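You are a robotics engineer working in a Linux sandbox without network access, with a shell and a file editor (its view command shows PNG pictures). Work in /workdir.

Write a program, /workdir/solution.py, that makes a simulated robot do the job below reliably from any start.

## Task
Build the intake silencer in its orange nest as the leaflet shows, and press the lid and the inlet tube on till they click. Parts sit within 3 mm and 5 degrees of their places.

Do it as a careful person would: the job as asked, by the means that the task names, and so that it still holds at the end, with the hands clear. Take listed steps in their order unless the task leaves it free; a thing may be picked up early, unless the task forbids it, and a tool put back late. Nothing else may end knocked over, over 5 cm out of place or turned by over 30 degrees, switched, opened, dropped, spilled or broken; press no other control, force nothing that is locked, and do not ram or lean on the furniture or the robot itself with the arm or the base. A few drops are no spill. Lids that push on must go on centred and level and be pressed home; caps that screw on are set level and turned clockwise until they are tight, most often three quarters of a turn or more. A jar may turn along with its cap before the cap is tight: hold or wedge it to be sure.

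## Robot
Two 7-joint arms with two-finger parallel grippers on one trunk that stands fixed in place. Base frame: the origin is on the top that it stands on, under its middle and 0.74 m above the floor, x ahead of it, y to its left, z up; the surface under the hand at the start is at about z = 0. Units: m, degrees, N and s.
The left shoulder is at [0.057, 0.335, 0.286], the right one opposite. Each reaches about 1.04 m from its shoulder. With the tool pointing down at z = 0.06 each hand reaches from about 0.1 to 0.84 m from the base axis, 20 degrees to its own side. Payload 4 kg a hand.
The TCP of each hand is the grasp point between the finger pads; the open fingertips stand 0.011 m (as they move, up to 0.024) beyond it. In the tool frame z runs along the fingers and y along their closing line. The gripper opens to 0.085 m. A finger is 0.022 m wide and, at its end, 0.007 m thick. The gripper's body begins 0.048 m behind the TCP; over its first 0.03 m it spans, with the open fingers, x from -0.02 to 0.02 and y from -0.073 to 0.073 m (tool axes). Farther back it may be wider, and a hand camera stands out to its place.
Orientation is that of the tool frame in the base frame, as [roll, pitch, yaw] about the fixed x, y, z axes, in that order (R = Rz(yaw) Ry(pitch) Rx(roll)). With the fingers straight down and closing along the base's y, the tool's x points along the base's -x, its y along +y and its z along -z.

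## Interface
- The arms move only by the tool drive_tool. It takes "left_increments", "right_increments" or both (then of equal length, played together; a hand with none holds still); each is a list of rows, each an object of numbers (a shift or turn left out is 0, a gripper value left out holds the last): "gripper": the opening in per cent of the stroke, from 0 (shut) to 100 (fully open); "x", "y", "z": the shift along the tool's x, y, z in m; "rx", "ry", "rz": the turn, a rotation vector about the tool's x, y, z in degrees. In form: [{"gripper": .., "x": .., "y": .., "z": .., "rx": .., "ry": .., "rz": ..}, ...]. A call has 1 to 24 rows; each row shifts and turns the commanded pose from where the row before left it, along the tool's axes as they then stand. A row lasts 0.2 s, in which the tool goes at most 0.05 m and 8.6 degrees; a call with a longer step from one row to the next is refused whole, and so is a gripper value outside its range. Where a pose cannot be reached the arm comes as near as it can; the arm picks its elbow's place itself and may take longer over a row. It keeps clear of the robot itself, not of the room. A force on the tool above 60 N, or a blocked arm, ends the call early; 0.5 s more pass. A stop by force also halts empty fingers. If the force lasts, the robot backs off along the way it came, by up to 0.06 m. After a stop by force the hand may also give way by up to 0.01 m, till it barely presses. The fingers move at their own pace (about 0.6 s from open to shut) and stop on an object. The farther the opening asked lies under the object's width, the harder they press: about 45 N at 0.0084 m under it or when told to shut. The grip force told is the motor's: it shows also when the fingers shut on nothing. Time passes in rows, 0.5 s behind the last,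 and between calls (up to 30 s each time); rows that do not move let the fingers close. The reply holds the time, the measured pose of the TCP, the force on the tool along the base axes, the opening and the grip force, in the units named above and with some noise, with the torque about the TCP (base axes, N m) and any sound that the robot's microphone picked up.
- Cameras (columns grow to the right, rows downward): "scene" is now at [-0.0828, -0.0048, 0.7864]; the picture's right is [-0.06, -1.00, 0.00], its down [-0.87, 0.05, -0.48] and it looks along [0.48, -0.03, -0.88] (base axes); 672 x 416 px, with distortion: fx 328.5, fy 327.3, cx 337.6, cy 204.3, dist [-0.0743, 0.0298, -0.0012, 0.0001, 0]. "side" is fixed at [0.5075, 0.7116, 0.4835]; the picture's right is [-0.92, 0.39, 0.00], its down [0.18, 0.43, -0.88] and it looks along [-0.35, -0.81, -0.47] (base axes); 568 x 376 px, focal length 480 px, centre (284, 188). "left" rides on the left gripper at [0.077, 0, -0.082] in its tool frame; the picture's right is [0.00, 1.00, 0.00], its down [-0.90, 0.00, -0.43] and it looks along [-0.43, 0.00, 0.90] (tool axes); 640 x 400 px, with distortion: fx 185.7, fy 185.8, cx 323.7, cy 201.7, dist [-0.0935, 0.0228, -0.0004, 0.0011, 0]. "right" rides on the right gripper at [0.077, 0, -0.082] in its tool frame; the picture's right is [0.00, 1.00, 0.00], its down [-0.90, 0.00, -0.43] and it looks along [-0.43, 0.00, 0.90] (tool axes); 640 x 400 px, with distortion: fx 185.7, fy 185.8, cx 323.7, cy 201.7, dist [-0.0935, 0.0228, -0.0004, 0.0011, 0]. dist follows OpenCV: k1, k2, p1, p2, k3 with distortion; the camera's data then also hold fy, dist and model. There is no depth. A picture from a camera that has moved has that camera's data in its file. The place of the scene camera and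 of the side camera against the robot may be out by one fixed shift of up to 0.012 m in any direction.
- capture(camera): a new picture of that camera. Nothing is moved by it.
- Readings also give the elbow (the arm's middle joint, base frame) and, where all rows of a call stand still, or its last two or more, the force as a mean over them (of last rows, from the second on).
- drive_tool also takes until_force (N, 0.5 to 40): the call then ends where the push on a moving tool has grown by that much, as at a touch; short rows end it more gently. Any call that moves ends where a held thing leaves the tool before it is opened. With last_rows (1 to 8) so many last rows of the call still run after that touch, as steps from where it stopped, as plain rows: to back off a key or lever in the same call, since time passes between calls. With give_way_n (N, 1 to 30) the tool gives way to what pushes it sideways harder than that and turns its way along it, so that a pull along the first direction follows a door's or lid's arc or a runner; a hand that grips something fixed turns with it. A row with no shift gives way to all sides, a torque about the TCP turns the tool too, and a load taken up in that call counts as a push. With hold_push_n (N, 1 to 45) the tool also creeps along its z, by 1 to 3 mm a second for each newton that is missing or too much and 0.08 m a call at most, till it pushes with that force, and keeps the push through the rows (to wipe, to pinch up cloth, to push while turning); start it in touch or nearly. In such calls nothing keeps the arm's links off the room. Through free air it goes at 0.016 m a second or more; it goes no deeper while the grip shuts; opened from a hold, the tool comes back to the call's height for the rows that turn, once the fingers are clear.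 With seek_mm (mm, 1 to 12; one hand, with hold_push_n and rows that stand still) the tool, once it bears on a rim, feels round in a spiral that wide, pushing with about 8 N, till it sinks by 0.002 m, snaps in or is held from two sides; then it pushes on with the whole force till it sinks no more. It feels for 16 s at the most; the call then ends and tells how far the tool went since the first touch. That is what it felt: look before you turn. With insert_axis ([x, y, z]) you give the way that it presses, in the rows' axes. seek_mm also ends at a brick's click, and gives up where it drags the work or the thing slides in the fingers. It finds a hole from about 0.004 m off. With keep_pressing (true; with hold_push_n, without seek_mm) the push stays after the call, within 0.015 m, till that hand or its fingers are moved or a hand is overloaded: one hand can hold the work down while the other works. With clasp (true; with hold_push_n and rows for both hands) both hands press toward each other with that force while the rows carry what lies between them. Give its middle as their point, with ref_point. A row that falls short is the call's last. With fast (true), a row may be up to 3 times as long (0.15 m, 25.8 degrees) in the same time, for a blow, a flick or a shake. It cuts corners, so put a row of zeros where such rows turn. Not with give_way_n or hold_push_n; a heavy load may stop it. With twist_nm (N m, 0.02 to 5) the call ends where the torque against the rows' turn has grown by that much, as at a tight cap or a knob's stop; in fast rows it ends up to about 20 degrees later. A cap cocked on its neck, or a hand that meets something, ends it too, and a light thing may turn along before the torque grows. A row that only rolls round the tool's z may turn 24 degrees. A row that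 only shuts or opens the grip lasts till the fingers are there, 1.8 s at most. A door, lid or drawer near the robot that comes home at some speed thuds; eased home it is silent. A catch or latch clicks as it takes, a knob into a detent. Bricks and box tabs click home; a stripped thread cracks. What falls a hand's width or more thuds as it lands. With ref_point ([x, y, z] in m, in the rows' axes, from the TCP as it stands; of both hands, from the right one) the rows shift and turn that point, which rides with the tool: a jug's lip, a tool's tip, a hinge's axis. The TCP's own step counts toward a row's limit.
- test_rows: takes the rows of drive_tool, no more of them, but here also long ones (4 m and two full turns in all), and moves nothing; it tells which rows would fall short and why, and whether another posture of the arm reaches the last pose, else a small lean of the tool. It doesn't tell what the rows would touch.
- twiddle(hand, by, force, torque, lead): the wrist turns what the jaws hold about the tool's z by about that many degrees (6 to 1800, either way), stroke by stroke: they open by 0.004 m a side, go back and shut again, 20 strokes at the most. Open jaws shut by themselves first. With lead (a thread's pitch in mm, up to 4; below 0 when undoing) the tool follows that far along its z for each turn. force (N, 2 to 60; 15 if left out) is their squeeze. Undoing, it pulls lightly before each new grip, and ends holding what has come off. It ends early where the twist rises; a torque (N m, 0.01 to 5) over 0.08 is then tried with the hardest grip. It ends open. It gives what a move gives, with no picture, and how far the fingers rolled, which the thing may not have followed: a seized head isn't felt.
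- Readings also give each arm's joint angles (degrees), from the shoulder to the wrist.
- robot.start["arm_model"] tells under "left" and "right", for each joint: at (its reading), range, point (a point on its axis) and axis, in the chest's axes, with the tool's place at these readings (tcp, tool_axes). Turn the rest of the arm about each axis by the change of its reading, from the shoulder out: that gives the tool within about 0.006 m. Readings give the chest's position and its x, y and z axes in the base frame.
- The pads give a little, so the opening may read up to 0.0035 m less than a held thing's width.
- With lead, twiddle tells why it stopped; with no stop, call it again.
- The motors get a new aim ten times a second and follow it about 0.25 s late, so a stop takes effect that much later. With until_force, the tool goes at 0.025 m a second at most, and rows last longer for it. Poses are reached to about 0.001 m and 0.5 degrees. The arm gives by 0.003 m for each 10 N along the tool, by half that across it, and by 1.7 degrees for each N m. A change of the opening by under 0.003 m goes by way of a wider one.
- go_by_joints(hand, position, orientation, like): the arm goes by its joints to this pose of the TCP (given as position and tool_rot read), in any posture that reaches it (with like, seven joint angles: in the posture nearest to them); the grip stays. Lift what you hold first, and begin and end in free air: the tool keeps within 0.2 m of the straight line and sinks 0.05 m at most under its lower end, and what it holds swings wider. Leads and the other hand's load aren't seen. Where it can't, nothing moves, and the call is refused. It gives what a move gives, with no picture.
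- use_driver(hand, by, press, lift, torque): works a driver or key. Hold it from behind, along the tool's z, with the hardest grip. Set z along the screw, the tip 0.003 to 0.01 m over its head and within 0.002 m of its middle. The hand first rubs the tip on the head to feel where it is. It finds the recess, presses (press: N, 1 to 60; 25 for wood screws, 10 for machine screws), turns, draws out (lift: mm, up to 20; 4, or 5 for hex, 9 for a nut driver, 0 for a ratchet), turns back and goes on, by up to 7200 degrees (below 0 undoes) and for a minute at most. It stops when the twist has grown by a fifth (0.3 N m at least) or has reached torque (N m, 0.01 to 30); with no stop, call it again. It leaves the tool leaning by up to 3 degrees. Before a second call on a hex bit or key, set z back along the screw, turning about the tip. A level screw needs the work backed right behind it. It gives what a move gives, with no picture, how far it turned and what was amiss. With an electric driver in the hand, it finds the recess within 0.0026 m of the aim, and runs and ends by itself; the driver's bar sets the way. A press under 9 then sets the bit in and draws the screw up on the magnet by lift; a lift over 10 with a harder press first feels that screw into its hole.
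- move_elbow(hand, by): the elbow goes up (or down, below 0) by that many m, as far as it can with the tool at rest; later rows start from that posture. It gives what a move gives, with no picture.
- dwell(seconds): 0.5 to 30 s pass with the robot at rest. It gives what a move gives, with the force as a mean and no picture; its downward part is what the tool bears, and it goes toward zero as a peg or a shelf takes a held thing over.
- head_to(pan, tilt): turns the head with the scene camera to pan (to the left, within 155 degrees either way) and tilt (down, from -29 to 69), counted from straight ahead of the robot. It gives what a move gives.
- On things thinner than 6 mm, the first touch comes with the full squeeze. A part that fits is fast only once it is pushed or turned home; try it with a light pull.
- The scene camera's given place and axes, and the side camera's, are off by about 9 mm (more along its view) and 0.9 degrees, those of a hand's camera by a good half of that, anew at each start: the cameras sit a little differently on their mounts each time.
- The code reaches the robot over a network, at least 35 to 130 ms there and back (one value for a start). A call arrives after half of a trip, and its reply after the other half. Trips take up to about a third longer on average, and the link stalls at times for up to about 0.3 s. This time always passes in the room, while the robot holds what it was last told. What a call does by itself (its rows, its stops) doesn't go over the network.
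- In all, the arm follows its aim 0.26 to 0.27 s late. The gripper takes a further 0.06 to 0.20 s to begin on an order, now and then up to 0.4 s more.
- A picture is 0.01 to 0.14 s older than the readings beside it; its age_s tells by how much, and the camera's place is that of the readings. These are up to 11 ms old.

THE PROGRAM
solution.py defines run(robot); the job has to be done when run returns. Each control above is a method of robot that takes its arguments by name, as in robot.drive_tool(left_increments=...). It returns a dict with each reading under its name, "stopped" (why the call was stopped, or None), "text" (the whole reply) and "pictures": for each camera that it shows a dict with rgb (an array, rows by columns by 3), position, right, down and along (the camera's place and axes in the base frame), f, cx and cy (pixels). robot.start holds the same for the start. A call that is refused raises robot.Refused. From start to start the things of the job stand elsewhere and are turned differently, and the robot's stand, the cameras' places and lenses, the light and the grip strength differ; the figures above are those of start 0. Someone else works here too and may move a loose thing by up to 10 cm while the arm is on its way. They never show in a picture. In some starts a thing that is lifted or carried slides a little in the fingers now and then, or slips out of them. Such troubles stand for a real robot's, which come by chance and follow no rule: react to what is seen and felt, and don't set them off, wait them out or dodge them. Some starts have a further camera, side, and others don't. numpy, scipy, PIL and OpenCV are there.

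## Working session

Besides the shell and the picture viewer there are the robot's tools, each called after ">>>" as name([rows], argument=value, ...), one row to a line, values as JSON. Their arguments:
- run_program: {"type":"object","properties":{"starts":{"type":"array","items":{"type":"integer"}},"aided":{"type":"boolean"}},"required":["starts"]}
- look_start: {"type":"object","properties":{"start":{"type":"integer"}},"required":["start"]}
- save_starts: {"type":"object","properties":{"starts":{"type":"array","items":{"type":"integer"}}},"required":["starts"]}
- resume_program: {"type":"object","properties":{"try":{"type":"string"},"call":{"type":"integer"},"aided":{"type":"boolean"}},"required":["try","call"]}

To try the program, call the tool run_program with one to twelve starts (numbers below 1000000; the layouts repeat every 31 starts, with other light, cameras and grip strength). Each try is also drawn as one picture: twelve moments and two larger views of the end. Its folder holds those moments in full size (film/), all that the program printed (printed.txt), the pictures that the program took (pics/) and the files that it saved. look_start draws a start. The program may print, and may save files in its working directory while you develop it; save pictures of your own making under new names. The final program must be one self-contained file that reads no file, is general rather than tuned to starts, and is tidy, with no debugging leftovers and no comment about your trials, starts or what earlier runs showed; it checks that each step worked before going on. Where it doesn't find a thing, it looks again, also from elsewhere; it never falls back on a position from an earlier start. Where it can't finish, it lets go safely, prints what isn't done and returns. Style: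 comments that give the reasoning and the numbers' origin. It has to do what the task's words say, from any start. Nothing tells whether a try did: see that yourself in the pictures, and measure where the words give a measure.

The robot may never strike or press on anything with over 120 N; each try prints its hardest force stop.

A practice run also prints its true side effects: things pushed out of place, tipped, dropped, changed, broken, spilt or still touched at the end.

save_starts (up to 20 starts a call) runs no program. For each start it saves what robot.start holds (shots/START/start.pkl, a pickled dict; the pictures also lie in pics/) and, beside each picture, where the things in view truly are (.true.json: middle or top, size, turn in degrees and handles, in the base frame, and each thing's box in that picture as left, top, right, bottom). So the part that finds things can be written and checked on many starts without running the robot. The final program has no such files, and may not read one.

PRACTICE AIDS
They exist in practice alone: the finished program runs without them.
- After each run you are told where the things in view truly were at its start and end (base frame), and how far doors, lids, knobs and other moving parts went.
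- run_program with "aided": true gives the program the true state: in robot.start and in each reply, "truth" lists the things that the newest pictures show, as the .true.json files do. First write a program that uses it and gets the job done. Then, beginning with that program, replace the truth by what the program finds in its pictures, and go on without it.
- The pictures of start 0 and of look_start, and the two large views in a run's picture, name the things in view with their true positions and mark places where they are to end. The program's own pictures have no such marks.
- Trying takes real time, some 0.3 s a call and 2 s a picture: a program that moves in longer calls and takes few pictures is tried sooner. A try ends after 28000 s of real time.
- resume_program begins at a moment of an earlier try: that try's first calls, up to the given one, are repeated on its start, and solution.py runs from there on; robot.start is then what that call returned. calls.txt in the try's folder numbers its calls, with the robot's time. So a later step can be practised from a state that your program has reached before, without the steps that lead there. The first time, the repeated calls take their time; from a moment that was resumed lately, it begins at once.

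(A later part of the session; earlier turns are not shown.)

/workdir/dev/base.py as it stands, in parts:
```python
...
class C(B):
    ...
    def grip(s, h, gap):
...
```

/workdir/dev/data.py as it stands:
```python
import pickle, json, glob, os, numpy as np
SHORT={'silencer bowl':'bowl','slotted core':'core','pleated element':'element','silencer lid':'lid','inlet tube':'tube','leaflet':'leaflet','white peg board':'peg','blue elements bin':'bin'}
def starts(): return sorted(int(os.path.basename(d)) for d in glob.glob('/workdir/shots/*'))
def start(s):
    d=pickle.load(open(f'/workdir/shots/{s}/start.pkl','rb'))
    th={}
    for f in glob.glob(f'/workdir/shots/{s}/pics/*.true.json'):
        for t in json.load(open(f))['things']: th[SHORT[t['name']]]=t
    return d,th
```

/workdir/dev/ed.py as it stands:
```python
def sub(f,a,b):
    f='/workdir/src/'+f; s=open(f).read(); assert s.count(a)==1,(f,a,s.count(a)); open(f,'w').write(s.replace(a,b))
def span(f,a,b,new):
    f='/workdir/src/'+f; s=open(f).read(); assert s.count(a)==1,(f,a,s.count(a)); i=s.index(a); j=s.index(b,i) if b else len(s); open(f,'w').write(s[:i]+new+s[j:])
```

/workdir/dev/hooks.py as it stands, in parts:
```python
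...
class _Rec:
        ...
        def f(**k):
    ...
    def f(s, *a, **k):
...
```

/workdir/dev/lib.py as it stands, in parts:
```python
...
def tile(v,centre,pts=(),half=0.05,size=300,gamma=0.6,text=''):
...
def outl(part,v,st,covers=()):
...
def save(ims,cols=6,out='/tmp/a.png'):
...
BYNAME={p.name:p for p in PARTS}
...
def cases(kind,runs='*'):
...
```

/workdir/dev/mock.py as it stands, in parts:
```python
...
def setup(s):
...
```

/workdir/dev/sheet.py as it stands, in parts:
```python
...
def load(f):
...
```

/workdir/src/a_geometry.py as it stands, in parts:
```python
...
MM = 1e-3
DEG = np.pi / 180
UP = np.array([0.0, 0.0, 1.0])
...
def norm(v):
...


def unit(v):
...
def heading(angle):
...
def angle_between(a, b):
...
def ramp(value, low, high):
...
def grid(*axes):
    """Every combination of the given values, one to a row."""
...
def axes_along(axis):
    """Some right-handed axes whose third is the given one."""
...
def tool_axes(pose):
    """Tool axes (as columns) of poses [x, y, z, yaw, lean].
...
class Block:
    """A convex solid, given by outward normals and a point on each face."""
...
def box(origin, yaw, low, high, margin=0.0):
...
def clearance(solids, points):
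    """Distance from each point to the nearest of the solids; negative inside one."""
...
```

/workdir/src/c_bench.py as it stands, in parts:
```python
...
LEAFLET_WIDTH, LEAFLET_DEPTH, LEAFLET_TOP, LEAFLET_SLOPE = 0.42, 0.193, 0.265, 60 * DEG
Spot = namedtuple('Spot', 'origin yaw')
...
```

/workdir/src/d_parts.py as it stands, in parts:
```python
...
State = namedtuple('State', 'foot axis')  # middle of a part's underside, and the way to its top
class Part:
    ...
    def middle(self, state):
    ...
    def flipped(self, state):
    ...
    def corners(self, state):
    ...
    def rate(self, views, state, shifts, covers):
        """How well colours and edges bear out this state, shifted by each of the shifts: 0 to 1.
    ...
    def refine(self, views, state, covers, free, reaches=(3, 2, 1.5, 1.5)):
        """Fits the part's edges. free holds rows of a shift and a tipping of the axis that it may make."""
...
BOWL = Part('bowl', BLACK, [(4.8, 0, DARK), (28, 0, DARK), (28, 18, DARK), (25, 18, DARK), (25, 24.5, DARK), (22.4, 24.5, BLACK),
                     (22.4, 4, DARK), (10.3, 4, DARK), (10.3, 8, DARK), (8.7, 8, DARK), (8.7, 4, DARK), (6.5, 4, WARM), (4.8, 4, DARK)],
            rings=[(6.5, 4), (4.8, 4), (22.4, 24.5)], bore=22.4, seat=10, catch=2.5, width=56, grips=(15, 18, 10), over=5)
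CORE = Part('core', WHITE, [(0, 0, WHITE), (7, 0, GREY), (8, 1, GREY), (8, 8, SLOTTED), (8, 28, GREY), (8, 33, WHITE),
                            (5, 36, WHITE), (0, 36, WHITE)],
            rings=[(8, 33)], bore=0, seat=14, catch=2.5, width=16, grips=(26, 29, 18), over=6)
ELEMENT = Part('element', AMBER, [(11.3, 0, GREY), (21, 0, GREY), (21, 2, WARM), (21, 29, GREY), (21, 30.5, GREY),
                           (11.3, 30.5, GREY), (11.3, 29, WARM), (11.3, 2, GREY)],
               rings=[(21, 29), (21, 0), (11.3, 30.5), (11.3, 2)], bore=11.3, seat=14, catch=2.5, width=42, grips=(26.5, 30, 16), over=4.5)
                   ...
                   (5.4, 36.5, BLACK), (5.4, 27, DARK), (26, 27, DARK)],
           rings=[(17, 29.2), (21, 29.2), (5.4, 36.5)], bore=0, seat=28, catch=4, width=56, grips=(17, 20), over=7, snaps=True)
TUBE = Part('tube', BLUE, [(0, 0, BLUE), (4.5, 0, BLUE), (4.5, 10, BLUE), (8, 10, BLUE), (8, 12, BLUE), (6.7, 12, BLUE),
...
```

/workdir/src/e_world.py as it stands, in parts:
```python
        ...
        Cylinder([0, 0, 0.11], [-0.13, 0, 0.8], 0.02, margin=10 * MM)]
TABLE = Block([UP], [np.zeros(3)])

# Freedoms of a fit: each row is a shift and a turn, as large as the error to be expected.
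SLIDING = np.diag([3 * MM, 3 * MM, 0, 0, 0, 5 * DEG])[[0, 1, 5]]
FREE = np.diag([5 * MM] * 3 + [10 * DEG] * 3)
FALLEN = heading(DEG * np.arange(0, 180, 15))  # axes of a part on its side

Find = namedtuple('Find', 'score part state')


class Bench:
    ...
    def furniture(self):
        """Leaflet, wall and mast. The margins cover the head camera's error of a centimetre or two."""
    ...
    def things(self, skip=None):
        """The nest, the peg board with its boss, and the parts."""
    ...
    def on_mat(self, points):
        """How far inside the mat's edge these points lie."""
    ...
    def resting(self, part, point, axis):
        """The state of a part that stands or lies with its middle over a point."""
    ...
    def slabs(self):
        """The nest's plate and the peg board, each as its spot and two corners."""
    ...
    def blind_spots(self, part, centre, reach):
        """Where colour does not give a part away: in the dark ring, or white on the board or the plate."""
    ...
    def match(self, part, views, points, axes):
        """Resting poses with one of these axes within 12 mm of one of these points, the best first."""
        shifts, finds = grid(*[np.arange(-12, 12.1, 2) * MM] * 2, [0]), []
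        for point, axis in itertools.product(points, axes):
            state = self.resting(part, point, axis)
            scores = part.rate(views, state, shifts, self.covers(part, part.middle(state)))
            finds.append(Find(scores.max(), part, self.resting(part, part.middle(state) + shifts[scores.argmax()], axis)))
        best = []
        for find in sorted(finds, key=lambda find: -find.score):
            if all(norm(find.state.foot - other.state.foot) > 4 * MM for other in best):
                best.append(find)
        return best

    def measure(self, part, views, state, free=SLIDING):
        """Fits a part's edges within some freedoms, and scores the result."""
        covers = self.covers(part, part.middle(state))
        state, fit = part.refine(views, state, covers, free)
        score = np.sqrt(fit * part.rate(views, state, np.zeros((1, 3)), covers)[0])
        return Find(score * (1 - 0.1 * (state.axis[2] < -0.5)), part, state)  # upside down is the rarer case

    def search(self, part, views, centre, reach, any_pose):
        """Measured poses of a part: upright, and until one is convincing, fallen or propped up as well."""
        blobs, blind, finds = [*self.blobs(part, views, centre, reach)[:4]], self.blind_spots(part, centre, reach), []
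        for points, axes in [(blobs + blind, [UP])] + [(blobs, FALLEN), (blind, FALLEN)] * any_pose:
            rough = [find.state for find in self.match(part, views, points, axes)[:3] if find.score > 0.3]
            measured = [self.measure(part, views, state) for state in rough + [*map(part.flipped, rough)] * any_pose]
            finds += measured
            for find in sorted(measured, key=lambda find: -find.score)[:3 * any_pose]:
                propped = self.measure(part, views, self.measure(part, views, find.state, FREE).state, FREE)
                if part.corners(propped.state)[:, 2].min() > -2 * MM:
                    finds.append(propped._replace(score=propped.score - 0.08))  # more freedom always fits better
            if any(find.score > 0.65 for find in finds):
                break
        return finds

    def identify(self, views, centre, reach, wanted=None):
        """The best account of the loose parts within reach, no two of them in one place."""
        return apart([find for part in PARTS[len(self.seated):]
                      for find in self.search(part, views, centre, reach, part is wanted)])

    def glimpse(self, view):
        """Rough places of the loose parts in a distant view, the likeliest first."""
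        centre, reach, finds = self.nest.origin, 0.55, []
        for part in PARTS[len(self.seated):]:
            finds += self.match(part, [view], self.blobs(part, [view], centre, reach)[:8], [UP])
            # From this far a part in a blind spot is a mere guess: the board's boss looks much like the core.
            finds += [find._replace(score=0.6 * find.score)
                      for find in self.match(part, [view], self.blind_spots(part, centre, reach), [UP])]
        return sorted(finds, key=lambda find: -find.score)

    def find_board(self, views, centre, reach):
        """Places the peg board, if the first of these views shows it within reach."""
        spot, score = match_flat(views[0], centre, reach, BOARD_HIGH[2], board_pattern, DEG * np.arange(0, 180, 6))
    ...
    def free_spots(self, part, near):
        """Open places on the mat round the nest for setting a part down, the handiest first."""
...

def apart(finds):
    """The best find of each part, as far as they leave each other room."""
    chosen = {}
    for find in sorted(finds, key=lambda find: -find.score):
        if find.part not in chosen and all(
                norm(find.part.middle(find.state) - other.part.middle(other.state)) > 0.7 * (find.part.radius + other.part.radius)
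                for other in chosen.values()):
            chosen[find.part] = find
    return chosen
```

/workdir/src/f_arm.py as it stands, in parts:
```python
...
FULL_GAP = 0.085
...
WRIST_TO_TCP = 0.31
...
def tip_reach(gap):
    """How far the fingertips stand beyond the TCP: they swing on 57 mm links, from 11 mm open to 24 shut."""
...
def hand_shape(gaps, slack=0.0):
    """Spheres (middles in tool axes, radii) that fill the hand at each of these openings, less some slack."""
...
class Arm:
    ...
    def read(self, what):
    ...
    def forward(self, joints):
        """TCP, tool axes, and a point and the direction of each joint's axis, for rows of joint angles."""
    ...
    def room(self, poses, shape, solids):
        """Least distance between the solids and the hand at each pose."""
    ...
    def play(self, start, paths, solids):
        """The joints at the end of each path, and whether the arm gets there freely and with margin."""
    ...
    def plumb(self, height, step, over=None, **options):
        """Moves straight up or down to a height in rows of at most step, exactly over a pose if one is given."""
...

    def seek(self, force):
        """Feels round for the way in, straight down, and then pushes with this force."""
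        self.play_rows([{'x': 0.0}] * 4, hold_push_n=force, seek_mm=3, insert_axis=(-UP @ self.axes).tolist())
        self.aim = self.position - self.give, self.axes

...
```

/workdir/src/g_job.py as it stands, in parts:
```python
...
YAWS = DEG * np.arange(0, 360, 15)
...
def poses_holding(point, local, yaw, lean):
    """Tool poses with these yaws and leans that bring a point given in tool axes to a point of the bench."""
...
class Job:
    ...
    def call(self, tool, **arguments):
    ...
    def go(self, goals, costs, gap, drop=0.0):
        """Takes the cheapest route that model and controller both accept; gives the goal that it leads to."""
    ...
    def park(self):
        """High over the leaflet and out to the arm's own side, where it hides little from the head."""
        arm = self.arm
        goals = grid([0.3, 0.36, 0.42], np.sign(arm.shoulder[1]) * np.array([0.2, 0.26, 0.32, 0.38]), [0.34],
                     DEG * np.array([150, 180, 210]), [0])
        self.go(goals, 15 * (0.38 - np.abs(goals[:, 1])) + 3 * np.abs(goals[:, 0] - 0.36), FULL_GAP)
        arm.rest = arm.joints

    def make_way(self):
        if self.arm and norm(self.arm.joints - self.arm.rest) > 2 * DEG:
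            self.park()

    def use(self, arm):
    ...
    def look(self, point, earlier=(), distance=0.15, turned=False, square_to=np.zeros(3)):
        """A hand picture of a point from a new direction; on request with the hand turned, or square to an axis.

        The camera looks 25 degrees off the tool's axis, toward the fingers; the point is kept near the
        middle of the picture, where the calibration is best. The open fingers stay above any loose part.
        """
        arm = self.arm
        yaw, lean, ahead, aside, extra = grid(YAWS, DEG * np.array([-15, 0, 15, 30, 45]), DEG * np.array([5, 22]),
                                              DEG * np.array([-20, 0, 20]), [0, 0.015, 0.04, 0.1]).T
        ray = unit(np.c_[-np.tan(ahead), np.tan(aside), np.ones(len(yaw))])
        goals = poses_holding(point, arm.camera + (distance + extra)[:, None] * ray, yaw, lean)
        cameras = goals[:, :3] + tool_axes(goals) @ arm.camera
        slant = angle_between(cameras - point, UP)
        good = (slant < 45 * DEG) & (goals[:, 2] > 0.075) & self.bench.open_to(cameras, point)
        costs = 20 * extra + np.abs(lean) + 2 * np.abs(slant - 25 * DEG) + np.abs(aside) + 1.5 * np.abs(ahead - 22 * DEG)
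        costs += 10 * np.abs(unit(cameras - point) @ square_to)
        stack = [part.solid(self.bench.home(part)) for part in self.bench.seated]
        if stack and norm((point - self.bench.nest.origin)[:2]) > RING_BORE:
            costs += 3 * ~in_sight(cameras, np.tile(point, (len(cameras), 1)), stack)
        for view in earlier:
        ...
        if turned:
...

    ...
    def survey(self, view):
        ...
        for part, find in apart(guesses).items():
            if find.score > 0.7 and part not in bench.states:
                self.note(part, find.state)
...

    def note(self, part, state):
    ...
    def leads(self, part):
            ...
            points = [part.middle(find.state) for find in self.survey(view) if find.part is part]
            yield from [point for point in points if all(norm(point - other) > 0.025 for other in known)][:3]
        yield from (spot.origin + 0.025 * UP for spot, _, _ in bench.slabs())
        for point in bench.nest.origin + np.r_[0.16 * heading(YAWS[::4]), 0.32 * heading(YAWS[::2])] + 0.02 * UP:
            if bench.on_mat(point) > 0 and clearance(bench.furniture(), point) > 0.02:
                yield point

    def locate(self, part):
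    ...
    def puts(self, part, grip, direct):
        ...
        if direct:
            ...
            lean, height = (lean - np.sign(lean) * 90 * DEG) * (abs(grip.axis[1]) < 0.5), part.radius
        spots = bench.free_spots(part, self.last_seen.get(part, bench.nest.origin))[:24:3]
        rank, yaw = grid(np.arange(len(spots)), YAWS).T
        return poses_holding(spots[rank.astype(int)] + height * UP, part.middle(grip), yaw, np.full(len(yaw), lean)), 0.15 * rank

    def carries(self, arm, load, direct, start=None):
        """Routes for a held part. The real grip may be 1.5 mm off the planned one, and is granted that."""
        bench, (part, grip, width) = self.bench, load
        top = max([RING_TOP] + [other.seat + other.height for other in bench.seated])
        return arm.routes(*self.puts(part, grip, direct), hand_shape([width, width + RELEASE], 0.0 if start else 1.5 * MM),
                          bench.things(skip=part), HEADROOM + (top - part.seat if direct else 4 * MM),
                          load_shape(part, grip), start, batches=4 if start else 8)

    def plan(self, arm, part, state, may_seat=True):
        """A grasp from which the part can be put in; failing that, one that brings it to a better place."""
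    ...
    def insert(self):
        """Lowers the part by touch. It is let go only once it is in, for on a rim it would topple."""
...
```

View /tmp/a.png

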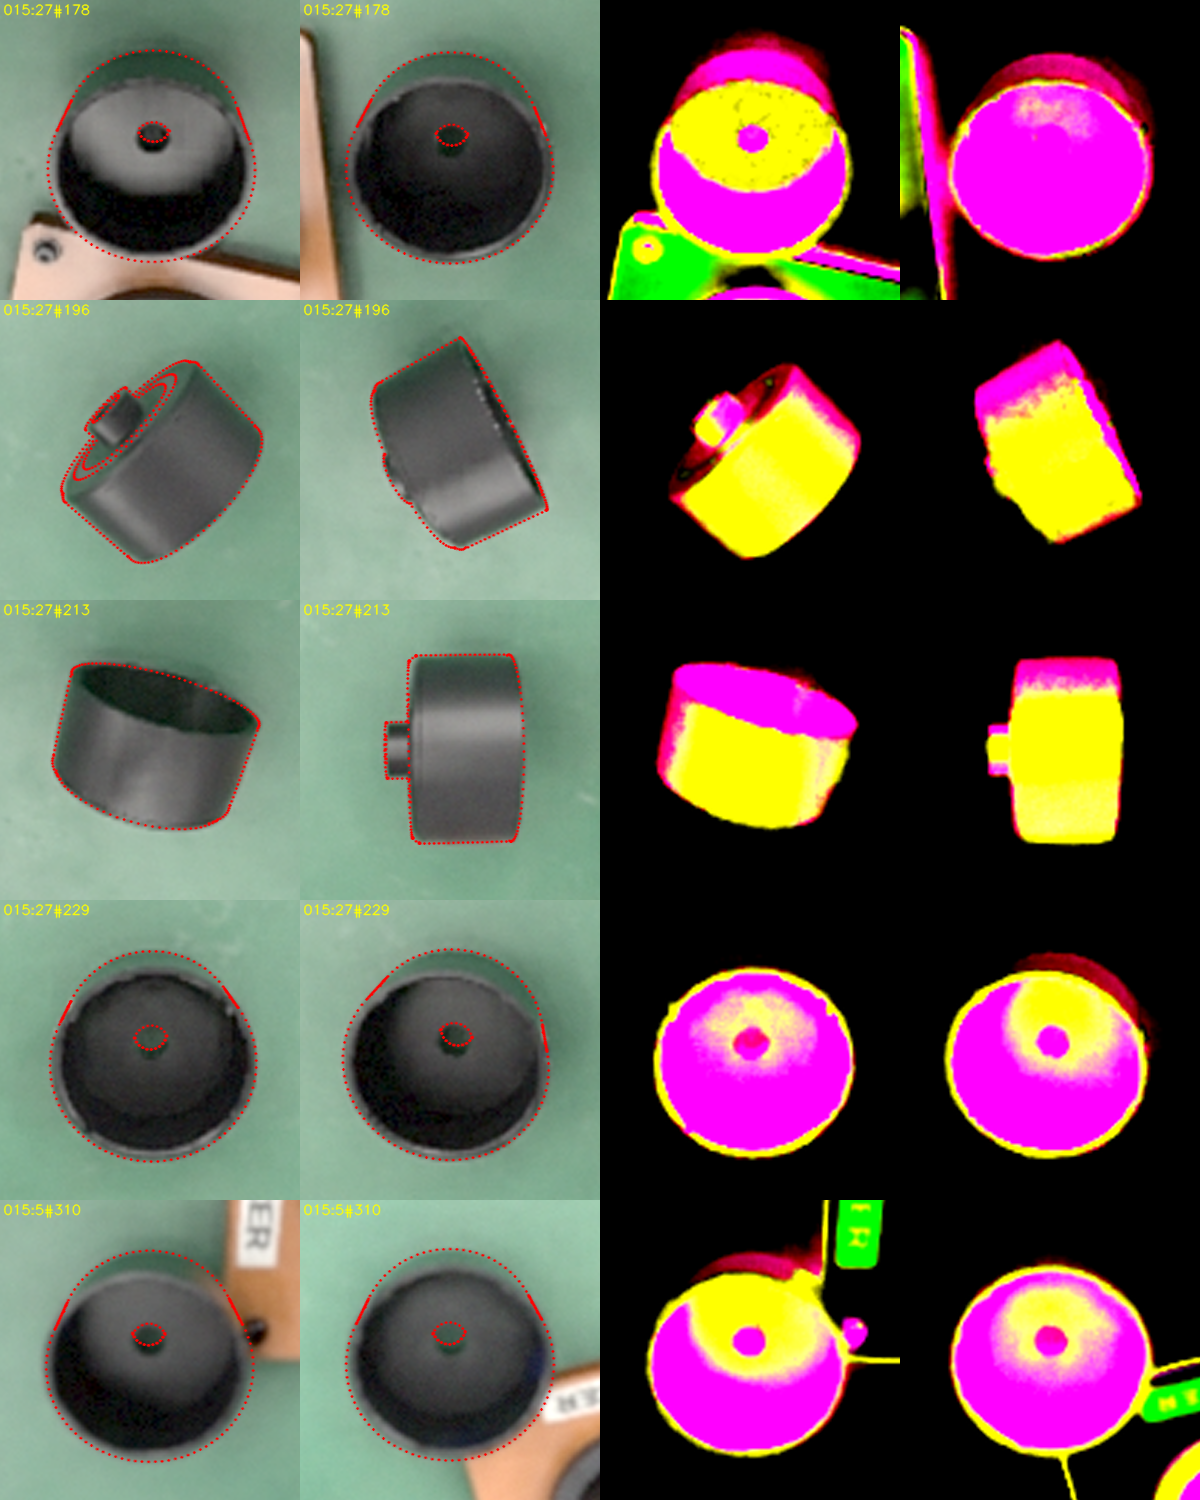

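```bash
cd /workdir; cp -r src dev/src_v2; cat > /tmp/e2.py <<'E'
exec(open('/workdir/dev/ed.py').read())
sub('d_parts.py',"rings=[(17, 29.2), (21, 29.2), (5.4, 36.5)]","rings=[(17, 29.2), (21, 29.2), (5.4, 36.5), (26, 0), (5.4, 27)]")
sub('e_world.py','''FALLEN = heading(DEG * np.arange(0, 180, 15))  # axes of a part on its side
''','''FALLEN = heading(DEG * np.arange(0, 180, 15))  # axes of a part on its side
TILTED = [UP] + [heading(course) * np.sin(tilt * DEG) + UP * np.cos(tilt * DEG)  # about 18 degrees apart
                 for tilt, count in ((18, 8), (36, 12), (54, 16), (72, 18), (90, 20))
                 for course in np.arange(count) * 2 * np.pi / count]
''')
span('e_world.py','    def measure(self','    def identify(','''    def measure(self, part, views, state, free=SLIDING):
        """Fits a part's edges within some freedoms, and scores the result."""
        covers = self.covers(part, part.middle(state))
        state, fit = part.refine(views, state, covers, free)
        return Find(np.sqrt(fit * part.rate(views, state, np.zeros((1, 3)), covers)[0]), part, state)

    def unbound(self, part, views, states):
        """Measures from each of these states with all freedoms, which always fits a little better."""
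        finds = [self.measure(part, views, self.measure(part, views, state, FREE).state, FREE) for state in states]
        return [find._replace(score=find.score - 0.06) for find in finds if part.corners(find.state)[:, 2].min() > -2 * MM]

    def propped(self, part, views, middle):
        """The likeliest states at any tilt and height near a point, for a part that has fallen onto something."""
        shifts, finds = grid(*[np.arange(-12, 13, 3)] * 2, np.arange(-6, 16, 3)) * MM, []
        for axis in TILTED:
            foot = middle - axis * part.height / 2
            scores = part.rate(views, State(foot, axis), shifts, self.covers(part, middle))
            finds.append(Find(scores.max(), part, State(foot + shifts[scores.argmax()], axis)))
        return [find.state for find in ranked(finds)[:4]]

    def search(self, part, views, centre, reach, any_pose):
        """Measured poses of a part: upright, and until one is convincing, fallen or propped up as well."""
        blobs, blind = [*self.blobs(part, views, centre, reach)[:4]], self.blind_spots(part, centre, reach)
        inverted = [-UP] * (part not in (CORE, ELEMENT))  # the core cannot stand on its top; the element's ends are alike
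        finds = []
        for points, axes in [(blobs + blind, [UP])] + [(blobs, inverted), (blobs, FALLEN), (blind, FALLEN)] * any_pose:
            rough = [find.state for find in self.match(part, views, points, axes)[:3] if find.score > 0.3]
            rough += [part.flipped(state) for state in rough if axes is FALLEN]
            finds += [self.measure(part, views, state) for state in rough]
            if any(find.score > 0.7 for find in finds):
                break
        if any_pose and finds:
            best = ranked(finds)[0]
            finds += self.unbound(part, views, [best.state])
            if 0.3 < ranked(finds)[0].score < 0.7:
                finds += self.unbound(part, views, self.propped(part, views, part.middle(best.state)))
        return finds

''')
sub('e_world.py','''        for find in sorted(finds, key=lambda find: -find.score):
            if all(norm(find.state.foot''','''        for find in ranked(finds):
            if all(norm(find.state.foot''')
sub('e_world.py','''        return sorted(finds, key=lambda find: -find.score)

    def find_board''','''        return ranked(finds)

    def find_board''')
sub('e_world.py','''def apart(finds):
    """The best find of each part, as far as they leave each other room."""
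    chosen = {}
    for find in sorted(finds, key=lambda find: -find.score):''','''def ranked(finds):
    return sorted(finds, key=lambda find: -find.score)


def apart(finds):
    """The best find of each part, as far as they leave each other room."""
    chosen = {}
    for find in ranked(finds):''')
E
python3 /tmp/e2.py; cat > dev/t_odd.py <<'E'
exec(open('/workdir/dev/lib.py').read())
seenk={};half=int(sys.argv[1]);n=0;ims=[]
for c,b,vs in cases('close',sys.argv[2] if len(sys.argv)>2 else '*'):
    w=c.get('wanted'); t=c['truth'].get(w)
    if not t or norm((t['centre']-c['centre'])[:2])>0.12: continue
    odd=t['tilt']>5 or (w=='bowl' and t['centre'][2]>0.026)
    k=(c['run'],w,tuple(np.round(np.array(t['centre'])/.03)),norm((t['centre']-c['centre'])[:2])>0.04)
    seenk[k]=seenk.get(k,0)+1
    if odd and seenk[k]<=2:
        n+=1
        if n%2!=half: continue
        p=BYNAME[w]; t0=time.process_time(); f=b.identify(vs,c['centre'],.13,p).get(p)
        print(c['tag'],w,f"d{norm((t['centre']-c['centre'])[:2])/MM:.0f} true t{t['tilt']} z{t['centre'][2]}",f and f's{f.score:.2f} tilt {angle_between(f.state.axis,UP)/DEG:.0f} err {np.round((p.middle(f.state)-t["centre"])/MM,1)}',f'{time.process_time()-t0:.0f}s',flush=True)
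E
export OMP_NUM_THREADS=1; (python3 dev/t_odd.py 0 > /tmp/o0 2>&1 & python3 dev/t_odd.py 1 > /tmp/o1 2>&1; wait); sort /tmp/o0 /tmp/o1
```

```text
012:4#92 core d2 true t9 z0.033 s0.70 tilt 2 err [ 1.   1.2 -0. ] 12s
014:55#108 core d1 true t90 z0.008 s0.85 tilt 90 err [2.4 1.6 0. ] 2s
014:55#85 core d59 true t90 z0.008 s0.62 tilt 90 err [ 0.7 -0.4  0. ] 14s
014:55#91 core d1 true t90 z0.008 s0.71 tilt 90 err [ 0.8 -0.4  0. ] 3s
015:10#113 core d5 true t20 z0.036 s0.82 tilt 20 err [0.1 0.4 0.4] 20s
015:10#130 core d0 true t20 z0.036 s0.81 tilt 19 err [ 0.9  0.1 -0.7] 20s
015:15#113 element d79 true t180 z0.016 s0.77 tilt 1 err [-1.3  0.6 -1.5] 5s
015:15#119 element d1 true t180 z0.016 s0.80 tilt 0 err [-0.9  0.4 -0.8] 2s
015:15#165 lid d3 true t21 z0.052 s0.78 tilt 21 err [-0.3  0.4 -1. ] 15s
015:18#89 core d7 true t20 z0.037 s0.81 tilt 21 err [-0.6  0.6 -0.6] 19s
015:19#90 core d1 true t41 z0.03 s0.75 tilt 41 err [ 0.5 -0.2  0.4] 17s
015:20#89 core d8 true t40 z0.03 s0.73 tilt 41 err [-0.9  0.8  0.3] 17s
015:21#189 core d8 true t41 z0.03 s0.71 tilt 39 err [ 0.7 -0.3  0.7] 18s
015:21#216 core d52 true t41 z0.03 s0.52 tilt 91 err [-45.   -7.4 -23.5] 18s
015:21#238 core d46 true t41 z0.03 s0.67 tilt 26 err [-6.3 -2.2  2.1] 17s
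015:21#92 core d14 true t41 z0.03 s0.63 tilt 29 err [-3.   0.5 -2.5] 18s
015:22#146 element d69 true t162 z0.021 s0.70 tilt 18 err [ 0.7  0.7 -1.1] 12s
015:22#152 element d4 true t162 z0.021 s0.74 tilt 18 err [ 0.6  0.5 -0.8] 4s
015:22#224 tube d107 true t92 z0.008 s0.80 tilt 90 err [1.  0.8 0. ] 2s
015:22#230 tube d1 true t92 z0.008 s0.74 tilt 90 err [0.5 1.  0. ] 1s
015:22#247 tube d2 true t92 z0.008 s0.67 tilt 90 err [-0.1  1.2  0. ] 5s
015:22#88 core d72 true t90 z0.008 s0.65 tilt 90 err [0.8 0.1 0. ] 21s
015:22#94 core d1 true t90 z0.008 s0.69 tilt 90 err [0.4 0.3 0. ] 21s
015:27#168 lid d78 true t180 z0.019 s0.67 tilt 180 err [ 0.2 -0.2 -0.8] 15s
015:27#178 lid d2 true t180 z0.019 s0.73 tilt 180 err [ 0.1 -0.7 -0.8] 1s
015:27#196 lid d2 true t90 z0.028 s0.64 tilt 90 err [-0.3 -0.3  0. ] 12s
015:27#213 lid d1 true t90 z0.028 s0.62 tilt 88 err [-0.4 -0.4 -0.9] 11s
015:27#229 lid d20 true t180 z0.019 s0.71 tilt 180 err [ 0.3  0.5 -0.8] 1s
015:27#239 lid d4 true t180 z0.019 s0.72 tilt 180 err [ 0.2 -0.2 -0.8] 1s
015:27#353 lid d43 true t180 z0.019 s0.67 tilt 180 err [ 0.1  0.3 -0.8] 11s
015:27#66 bowl d1 true t0 z0.031 s0.71 tilt 1 err [ 0.4  1.3 -0.7] 19s
015:33#104 core d1 true t90 z0.027 s0.61 tilt 89 err [0.1 0.5 1.1] 17s
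015:33#216 core d52 true t90 z0.027 s0.58 tilt 89 err [ 0.1 -0.7 -0.3] 17s
015:33#90 core d23 true t90 z0.027 s0.63 tilt 94 err [ 0.1 -0.3  0.2] 19s
015:5#116 element d66 true t180 z0.016 s0.83 tilt 0 err [ 0.1  0.3 -0.8] 2s
015:5#122 element d0 true t180 z0.016 s0.84 tilt 0 err [-0.   0.1 -0.8] 2s
015:5#168 lid d81 true t176 z0.019 s0.67 tilt 180 err [-0.6  0.7 -0.8] 15s
015:5#274 lid d99 true t176 z0.019 s0.70 tilt 180 err [-0.5  0.5 -0.8] 1s
015:5#310 lid d1 true t176 z0.019 s0.59 tilt 177 err [-0.1 -0.1 -2.1] 13s
015:54#116 bowl d4 true t0 z0.031 s0.75 tilt 1 err [-0.1  0.2 -1.9] 17s
015:54#190 core d1 true t90 z0.008 s0.65 tilt 90 err [-0.1  1.1  0. ] 10s
015:54#212 core d1 true t90 z0.008 s0.70 tilt 90 err [-0.6 -0.   0. ] 9s
015:54#235 core d2 true t90 z0.008 s0.66 tilt 90 err [-0.6  0.   0. ] 10s
015:54#57 core d95 true t90 z0.008 s0.74 tilt 90 err [0.  1.2 0. ] 3s
015:54#64 core d1 true t90 z0.008 s0.71 tilt 90 err [0.2 0.8 0. ] 1s
015:54#89 bowl d87 true t12 z0.018 s0.66 tilt 10 err [-0.3  1.  -2.2] 18s
015:54#95 bowl d1 true t12 z0.018 s0.73 tilt 11 err [ 0.   0.8 -1.7] 6s
015:6#142 element d5 true t22 z0.041 s0.71 tilt 23 err [-0.6 -0.2 -1.3] 14s
015:6#160 element d2 true t22 z0.041 s0.71 tilt 22 err [-0.2  0.3 -0.6] 14s
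```

```bash
cd /workdir; cat > /tmp/v7.py <<'E'
exec(open('/workdir/dev/lib.py').read())
ims=[]
for c,b,vs in cases('close','01[25]_start[24]*'):
    if c['tag'] not in ('015:21#92','015:21#216','015:21#238','012:4#92'): continue
    t=c['truth']['core']; m=np.array(t['centre'])
    fs=ranked(b.search(CORE,vs,c['centre'],.13,True))
    print(c['tag'],[(round(float(f.score),2),np.round((CORE.middle(f.state)-m)/MM).tolist(),round(angle_between(f.state.axis,UP)/DEG)) for f in fs[:7]])
    g=ranked(b.unbound(CORE,vs,b.propped(CORE,vs,m)))
    print('   from truth',[(round(float(f.score),2),np.round((CORE.middle(f.state)-m)/MM).tolist(),round(angle_between(f.state.axis,UP)/DEG)) for f in g[:7]])
    for v in vs: ims.append(tile(v,m,[(outl(CORE,v,fs[0].state),(255,0,0)),(outl(CORE,v,g[0].state),(0,120,255))],half=0.035,size=330,text=c['tag'],gamma=0.6))
save(ims,4)
E
OMP_NUM_THREADS=1 python3 /tmp/v7.py
```

```text
012:4#92 [(0.7, [1.0, 1.0, -0.0], 2), (0.68, [0.0, 2.0, -1.0], 0), (0.33, [-45.0, 4.0, -15.0], 90), (0.32, [1.0, -1.0, -11.0], 90), (0.29, [1.0, -0.0, -11.0], 90), (0.29, [-45.0, 3.0, -15.0], 90), (0.28, [2.0, -1.0, -11.0], 90)]
   from truth [(0.84, [0.0, -0.0, 0.0], 8), (0.7, [1.0, 1.0, -0.0], 2), (0.7, [-0.0, -2.0, 1.0], 18), (0.47, [1.0, 5.0, 10.0], 22)]
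015:21#92 [(0.63, [-3.0, 1.0, -3.0], 29), (0.63, [-5.0, -1.0, -5.0], 17), (0.58, [1.0, -2.0, -0.0], 36), (0.52, [-5.0, -6.0, 2.0], 9), (0.5, [-12.0, -8.0, 5.0], 22), (0.44, [-5.0, -7.0, 2.0], 0), (0.4, [-7.0, -8.0, 2.0], 0)]
   from truth [(0.76, [1.0, -0.0, 1.0], 41), (0.66, [-5.0, -4.0, 3.0], 17), (0.59, [-3.0, -3.0, -5.0], 13), (0.58, [1.0, -2.0, -0.0], 36)]
015:21#216 [(0.52, [-45.0, -7.0, -23.0], 91), (0.38, [-43.0, 2.0, -12.0], 90), (0.38, [-8.0, -4.0, 2.0], 0), (0.37, [-43.0, 0.0, -12.0], 90), (0.37, [-8.0, -2.0, 2.0], 0), (0.36, [-42.0, -3.0, -17.0], 79), (0.34, [-44.0, 18.0, -12.0], 90)]
   from truth [(0.77, [0.0, 1.0, 1.0], 40), (0.77, [0.0, 1.0, 1.0], 40), (0.61, [-1.0, -3.0, -2.0], 24), (0.6, [1.0, -3.0, 0.0], 36)]
015:21#238 [(0.67, [-6.0, -2.0, 2.0], 26), (0.65, [-6.0, -4.0, -1.0], 14), (0.65, [1.0, -2.0, 1.0], 38), (0.62, [-6.0, -4.0, -1.0], 11), (0.62, [-2.0, -0.0, 0.0], 33), (0.57, [-7.0, -8.0, 2.0], 0), (0.44, [-44.0, 12.0, -12.0], 90)]
   from truth [(0.64, [1.0, -2.0, 1.0], 38), (0.64, [-6.0, -4.0, -1.0], 15), (0.63, [-2.0, -1.0, 1.0], 33), (0.54, [1.0, -6.0, 2.0], 37)]
```

View /tmp/a.png

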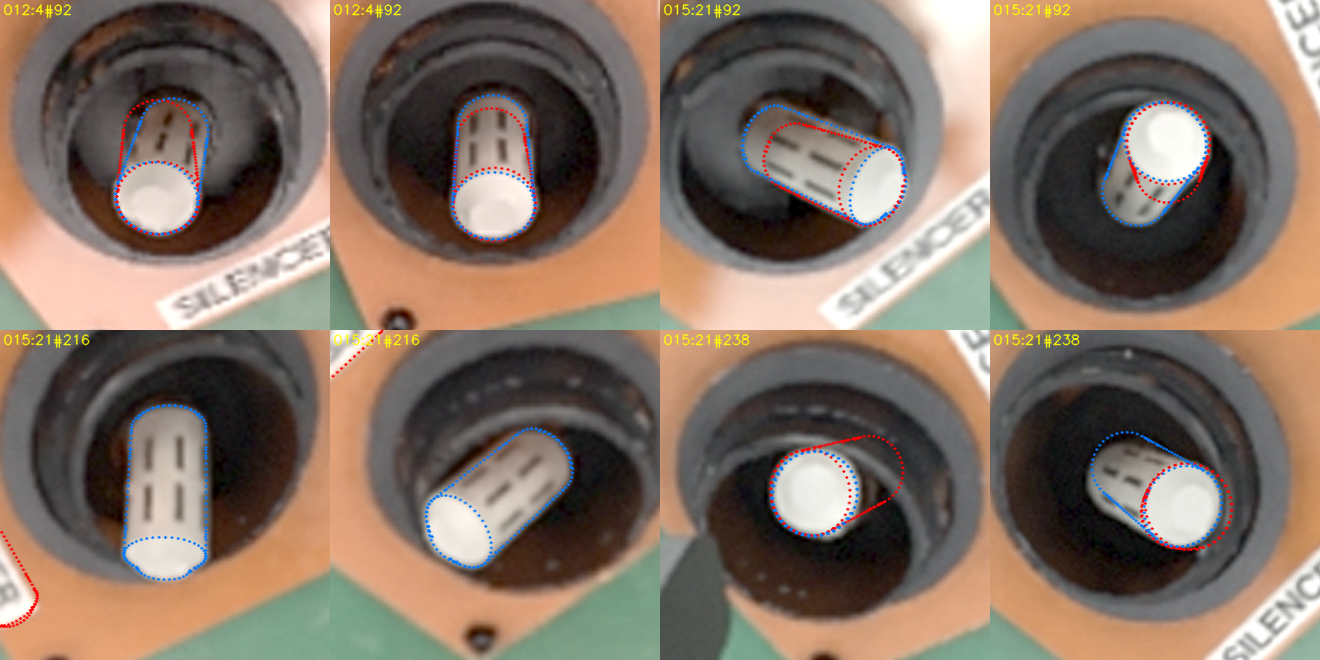

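```bash
cd /workdir; cat > /tmp/e3.py <<'E'
exec(open('/workdir/dev/ed.py').read())
span('e_world.py','    def unbound(self','    def search(','''    def unbound(self, part, views, states):
        """Measures from each of these states with all freedoms, which always fits a little better."""
        finds = [self.measure(part, views, self.measure(part, views, state, FREE).state, FREE) for state in states]
        solids = [TABLE] + [box(*spot, low, high) for spot, low, high in self.slabs()]
        return [find._replace(score=find.score - 0.06) for find in finds
                if clearance(solids, part.corners(find.state)).min() > -3 * MM]

    def propped(self, part, views, near):
        """The likeliest states at any tilt and height near a point, for a part that has fallen onto something."""
        def best(middle, axis, shifts):
            foot = middle - axis * part.height / 2
            scores = part.rate(views, State(foot, axis), shifts * MM, self.covers(part, middle))
            return Find(scores.max(), part, State(foot + shifts[scores.argmax()] * MM, axis))

        finds = [best(near, axis, grid(*[np.arange(-12, 13, 3)] * 2, np.arange(-6, 16, 3))) for axis in TILTED]
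        for count, step in ((8, 1.0), (4, 0.5)):  # then ever finer round the best few
            tips = [UP, *unit(UP + 9 * DEG * step * heading(DEG * np.arange(0, 360, 60)))]
            finds = [ranked(best(part.middle(state), axes_along(state.axis) @ tip, step * grid(*[range(-3, 4)] * 3))
                            for tip in tips)[0] for _, _, state in ranked(finds)[:count]]
        return [find.state for find in finds]

''')
span('e_world.py','        if any_pose and finds:','        return finds\n','''        if any_pose and finds:
            state = ranked(finds)[0].state
            finds += self.unbound(part, views, [state])
            seat = part.middle(self.resting(part, self.nest.origin, UP))
            for near in (part.middle(state), seat):
                if 0.3 < ranked(finds)[0].score < 0.72 and norm(near - centre) < reach:
                    finds += self.unbound(part, views, self.propped(part, views, near))
''')
E
python3 /tmp/e3.py;  export OMP_NUM_THREADS=1; (timeout 570 python3 dev/t_odd.py 0 '01[25]_start[1246]*' > /tmp/o0 2>&1 & timeout 570 python3 dev/t_odd.py 1 '01[25]_start[1246]*' > /tmp/o1 2>&1; wait); sort /tmp/o0 /tmp/o1
```

```text
012:4#92 core d2 true t9 z0.033 s0.84 tilt 8 err [ 0.5 -0.2  0.2] 21s
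015:10#113 core d5 true t20 z0.036 s0.83 tilt 20 err [0.1 0.4 0.5] 21s
015:10#130 core d0 true t20 z0.036 s0.81 tilt 19 err [ 0.9  0.1 -0.7] 21s
015:15#113 element d79 true t180 z0.016 s0.77 tilt 1 err [-1.3  0.6 -1.5] 5s
015:15#119 element d1 true t180 z0.016 s0.80 tilt 0 err [-0.9  0.4 -0.8] 1s
015:15#165 lid d3 true t21 z0.052 s0.78 tilt 21 err [-0.3  0.4 -1. ] 20s
015:18#89 core d7 true t20 z0.037 s0.81 tilt 21 err [-0.6  0.6 -0.5] 25s
015:19#90 core d1 true t41 z0.03 s0.76 tilt 41 err [ 0.5 -0.2  0.5] 24s
015:20#89 core d8 true t40 z0.03 s0.74 tilt 41 err [-0.9  0.8  0.3] 25s
015:21#189 core d8 true t41 z0.03 s0.72 tilt 39 err [ 0.7 -0.3  0.7] 35s
015:21#216 core d52 true t41 z0.03 s0.77 tilt 40 err [0.2 0.9 0.9] 35s
015:21#238 core d46 true t41 z0.03 s0.75 tilt 41 err [ 0.7 -0.5  1.5] 22s
015:21#92 core d14 true t41 z0.03 s0.76 tilt 41 err [ 1.2 -0.3  0.8] 25s
015:22#146 element d69 true t162 z0.021 s0.70 tilt 18 err [ 0.7  0.7 -1.1] 39s
015:22#152 element d4 true t162 z0.021 s0.74 tilt 18 err [ 0.6  0.5 -0.8] 5s
015:22#224 tube d107 true t92 z0.008 s0.80 tilt 90 err [1.  0.8 0. ] 2s
015:22#230 tube d1 true t92 z0.008 s0.74 tilt 90 err [0.5 1.  0. ] 2s
015:22#247 tube d2 true t92 z0.008 s0.67 tilt 90 err [-0.1  1.2  0. ] 11s
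015:22#88 core d72 true t90 z0.008 s0.65 tilt 90 err [0.8 0.1 0. ] 34s
015:22#94 core d1 true t90 z0.008 s0.69 tilt 90 err [0.4 0.3 0. ] 37s
015:27#168 lid d78 true t180 z0.019 s0.67 tilt 180 err [ 0.2 -0.2 -0.8] 44s
015:27#178 lid d2 true t180 z0.019 s0.73 tilt 180 err [ 0.1 -0.7 -0.8] 2s
015:27#196 lid d2 true t90 z0.028 s0.64 tilt 90 err [-0.3 -0.3  0. ] 20s
015:27#213 lid d1 true t90 z0.028 s0.61 tilt 88 err [-0.4 -0.4 -0.9] 20s
015:27#229 lid d20 true t180 z0.019 s0.71 tilt 180 err [ 0.3  0.5 -0.8] 19s
015:27#239 lid d4 true t180 z0.019 s0.72 tilt 180 err [ 0.2 -0.2 -0.8] 19s
015:27#353 lid d43 true t180 z0.019 s0.67 tilt 180 err [ 0.1  0.3 -0.8] 20s
015:27#66 bowl d1 true t0 z0.031 s0.71 tilt 1 err [ 0.4  1.3 -0.8] 53s
015:6#142 element d5 true t22 z0.041 s0.71 tilt 23 err [-0.6 -0.1 -1.2] 37s
015:6#160 element d2 true t22 z0.041 s0.72 tilt 23 err [-0.4  0.3 -0.6] 38s
```

```bash
cd /workdir; cat > /tmp/e4.py <<'E'
exec(open('/workdir/dev/ed.py').read())
span('e_world.py','            seat = part.middle(self.resting','        return finds\n','''            for near in (part.middle(state), part.middle(self.resting(part, self.nest.origin, UP))):
                beside = clearance(self.things(part) + self.furniture(), near) < part.height and norm(near - centre) < 0.1
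                if beside and 0.3 < ranked(finds)[0].score < 0.72:
                    finds += self.unbound(part, views, self.propped(part, views, near))
''')
# zone
sub('e_world.py','''TABLE = Block([UP], [np.zeros(3)])
''','''TABLE = Block([UP], [np.zeros(3)])
BACK = -0.03  # the hands stay ahead of the line of the arms' columns, round which they would wind themselves
''')
sub('g_job.py','''        good = (slant < 45 * DEG) & (goals[:, 2] > 0.075) & self''','''        good = (slant < 45 * DEG) & (goals[:, 0] > BACK) & (goals[:, 2] > 0.075) & self''')
sub('g_job.py','''        for point in bench.nest.origin + np.r_[0.16 * heading(YAWS[::4]), 0.32 * heading(YAWS[::2])] + 0.02 * UP:
            if bench.on_mat(point) > 0 and clearance(bench.furniture(), point) > 0.02:
                yield point
''','''        yield from bench.nest.origin + np.r_[0.16 * heading(YAWS[::4]), 0.32 * heading(YAWS[::2])] + 0.02 * UP
''')
sub('g_job.py','''            yield from [point for point in points if all(norm(point - other) > 0.025 for other in known)][:3]
''','''            yield from [point for point in points
                        if self.may_hold(point) and all(norm(point - other) > 0.025 for other in known)][:3]
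''')
sub('g_job.py','''        yield from bench.nest.origin + np.r_[0.16 * heading(YAWS[::4]), 0.32 * heading(YAWS[::2])] + 0.02 * UP
''','''        sweep = np.r_[0.16 * heading(YAWS[::4]), 0.32 * heading(YAWS[::2])]
        yield from filter(self.may_hold, bench.nest.origin + sweep + 0.02 * UP)

    def may_hold(self, point):
        """Whether a point is on the open bench. The arms' columns have white and black spots that look like parts."""
        return (self.bench.on_mat(point) > 0 and point[0] > BACK and clearance(self.bench.furniture(), point) > -0.01
                and clearance([arm.column for arm in self.arms], point) > 0.02)
''')
sub('g_job.py','''            if find.score > 0.7 and part not in bench.states:''','''            if find.score > 0.7 and part not in bench.states and self.may_hold(find.state.foot):''')
# escape
sub('g_job.py','''        self.go(goals, 15 * (0.38 - np.abs(goals[:, 1])) + 3 * np.abs(goals[:, 0] - 0.36), FULL_GAP)
        arm.rest = arm.joints
''','''        try:
            self.go(goals, 15 * (0.38 - np.abs(goals[:, 1])) + 3 * np.abs(goals[:, 0] - 0.36), FULL_GAP)
        except Upset as upset:
            print('trouble:', upset)
            arm.unwind()
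        arm.rest = arm.joints
''')
sub('f_arm.py','''    def seek(self, force):''','''    def unwind(self):
        """The last resort: up until a swing by the joints cannot dip to the leaflet, then back to the posture of rest."""
        self.plumb(LEAFLET_TOP + 0.1, 0.03, until_force=10)
        tcp, axes, _, _ = self.forward(self.rest[None])
        self.job.call('go_by_joints', hand=self.name, position=[*tcp[0, :2].tolist(), LEAFLET_TOP + 0.1],
                      orientation=Rotation.from_matrix(axes[0]).as_euler('xyz', degrees=True).tolist(),
                      like=np.degrees(self.rest).tolist())
        self.aim = self.position, self.axes

    def seek(self, force):''')
# relay direction
span('g_job.py','        spots = bench.free_spots(','    def carries(','''        spots = bench.free_spots(part, self.last_seen.get(part, bench.nest.origin))[:24:3]
        rank, yaw = grid(np.arange(len(spots)), YAWS).T
        middles = spots[rank.astype(int)] + height * UP
        poses = poses_holding(middles, part.middle(grip), yaw, np.full(len(yaw), lean))
        if upright:
            return poses, 0.15 * rank
        # That next grasp leans 45 degrees over the part's top end, so the hand needs room and reach on that side.
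        hand = middles + np.linspace(0.12, WRIST_TO_TCP, 3)[:, None, None] * unit(tool_axes(poses) @ grip.axis + UP)
        room = clearance(bench.furniture() + [arm.column for arm in self.arms], hand).min(0)
        stretch = np.min([np.abs(norm(hand[-1] - arm.shoulder) - 0.48) for arm in self.arms], 0)
        return poses, 0.15 * rank + 6 * ramp(room, 0.11, 0.06) + 6 * ramp(stretch, 0.1, 0.2)

''')
E
python3 /tmp/e4.py; cat > /tmp/p1.py <<'E'
import sys; sys.path.insert(0,'/workdir/dev')
from mock import *
want={'015:10#113','015:15#165','015:18#89','015:19#90','015:20#89','015:21#92','015:22#152','015:27#66','015:33#104','015:54#116','015:54#95','015:6#142','015:5#310','015:54#212','012:4#92'}
try: found=pickle.load(open('/tmp/found.pkl','rb'))
except: found={}
if len(found)<len(want):
  for c,b,vs in cases('close','01[25]*'):
    if c['tag'] in want:
        p=BYNAME[c['wanted']]; f=b.identify(vs,c['centre'],.13,p)[p]; found[c['tag']]=(c,tuple(f.state))
  pickle.dump(found,open('/tmp/found.pkl','wb'))
for tag,(c,st) in found.items():
    s=int(tag.split(':')[1].split('#')[0])%31; job,m=setup(s); b=job.bench; p=BYNAME[c['wanted']]
    b.nest=Spot(*c['nest']); b.seated=[BYNAME[n] for n in c['seated']]; b.states={BYNAME[n]:State(*x) for n,x in c['states'].items()}
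    st=State(*st); job.note(p,st); t=time.time()
    for job.arm in job.arms: job.park()
    try: msg=play(job,p)
    except Upset as e: msg='UPSET '+str(e)
    print(tag,p.name,round(angle_between(st.axis,UP)/DEG),msg,round(time.time()-t),flush=True)
E
OMP_NUM_THREADS=1 python3 /tmp/p1.py
```

```text
012:4#92 core 8 core:r0  2
015:10#113 core 20 core:r0  3
015:15#165 lid 21 lid:r10  3
015:18#89 core 21 core:r0  3
015:19#90 core 41 core:NOPLAN 5
015:20#89 core 41 core:NOPLAN 5
015:21#92 core 41 core:NOPLAN 6
015:22#152 element 18 element:r0  3
015:27#66 bowl 1 bowl:r0  4
015:33#104 core 89 core:NOPLAN 5
015:5#310 lid 177 lid:r-10R lid:r-45  18
015:54#95 bowl 11 bowl:r-10  2
015:54#116 bowl 1 bowl:r0  3
015:54#212 core 90 core:r0R core:r45  5
015:6#142 element 23 element:r-10  2
```

```bash
cd /workdir; grep -n "def unwind\|def may_hold\|def propped\|def sort_ends\|^BACK" src/*; cat > /tmp/p2.py <<'E'
import sys; sys.path.insert(0,'/workdir/dev')
from mock import *
found=pickle.load(open('/tmp/found.pkl','rb'))
for tag in ('015:19#90','015:20#89','015:21#92','015:33#104'):
    c,st=found[tag]; s=int(tag.split(':')[1].split('#')[0])%31; job,m=setup(s); b=job.bench; p=CORE
    b.nest=Spot(*c['nest']); b.seated=[BOWL]; b.states={BYNAME[n]:State(*x) for n,x in c['states'].items()}
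    st=State(*st); arm=job.arms[0]; print(tag,np.round((st.foot-b.nest.origin)/MM,1),st.axis.round(2))
    course=np.arctan2(st.axis[1],st.axis[0])
    for spare in (0.007,0.004):
      for h in (18,26,29,32):
        for up in (0,3):
            out=[]
            for lean in (0,10,20,30,45):
                best=-9
                for yaw,l in ((course,lean),(course+np.pi,-lean)):
                    pose=poses_holding(st.foot+h*MM*st.axis+up*MM*UP,[0,0,tip_reach(p.width)-p.over],np.array([yaw]),np.array([l*DEG]))
                    best=max(best,arm.room(pose,hand_shape([p.width,p.width+spare]),b.things(p))[0]/MM)
                out.append(round(float(best),1))
            if max(out)>0: print('  ',spare,h,up,out)
E
OMP_NUM_THREADS=1 python3 /tmp/p2.py
```

```text
src/e_world.py:8:BACK = -0.03  # the hands stay ahead of the line of the arms' columns, round which they would wind themselves
src/e_world.py:153:    def propped(self, part, views, near):
src/f_arm.py:247:    def unwind(self):
src/g_job.py:256:    def sort_ends(self, state):
src/g_job.py:280:    def may_hold(self, point):
015:19#90 [ 3.8  2.2 16.8] [-0.58 -0.29  0.76]
   0.007 29 3 [1.3, -0.5, -1.8, -2.3, -2.2]
   0.007 32 0 [0.6, -0.6, -2.1, -2.3, -2.8]
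   0.007 32 3 [3.6, 1.8, 0.2, -1.1, -2.5]
   0.004 29 3 [1.3, -0.5, -2.0, -2.3, -2.6]
   0.004 32 0 [0.6, -0.6, -2.1, -2.8, -2.8]
   0.004 32 3 [3.6, 1.8, 0.2, -1.1, -2.5]
015:20#89 [-2.8  2.7 16.7] [ 0.46 -0.46  0.76]
   0.007 29 3 [1.2, -0.6, -2.2, -2.2, -1.7]
   0.007 32 0 [0.5, -0.1, -1.5, -2.4, -2.6]
   0.007 32 3 [3.5, 1.6, 0.1, -1.2, -2.6]
   0.004 29 3 [1.2, -0.6, -2.2, -1.8, -2.8]
   0.004 32 0 [0.5, -0.1, -1.5, -2.4, -2.6]
   0.004 32 3 [3.5, 1.6, 0.1, -1.2, -2.6]
015:21#92 [ 3.1  2.2 17.1] [-0.46 -0.46  0.76]
   0.007 29 3 [1.6, -0.2, -1.8, -2.5, -2.0]
   0.007 32 0 [0.9, -0.1, -1.6, -2.7, -2.8]
   0.007 32 3 [3.9, 2.1, 0.5, -0.8, -2.1]
   0.004 29 3 [1.6, -0.2, -1.8, -2.0, -2.5]
   0.004 32 0 [0.9, -0.1, -1.6, -2.7, -2.8]
   0.004 32 3 [3.9, 2.1, 0.5, -0.8, -2.1]
015:33#104 [ -4.  -17.6  27.7] [0.18 0.98 0.02]
   0.007 18 3 [-0.2, 0.3, -1.2, -2.8, -2.5]
   0.004 18 3 [1.1, 0.8, -1.4, -1.5, -1.2]
```

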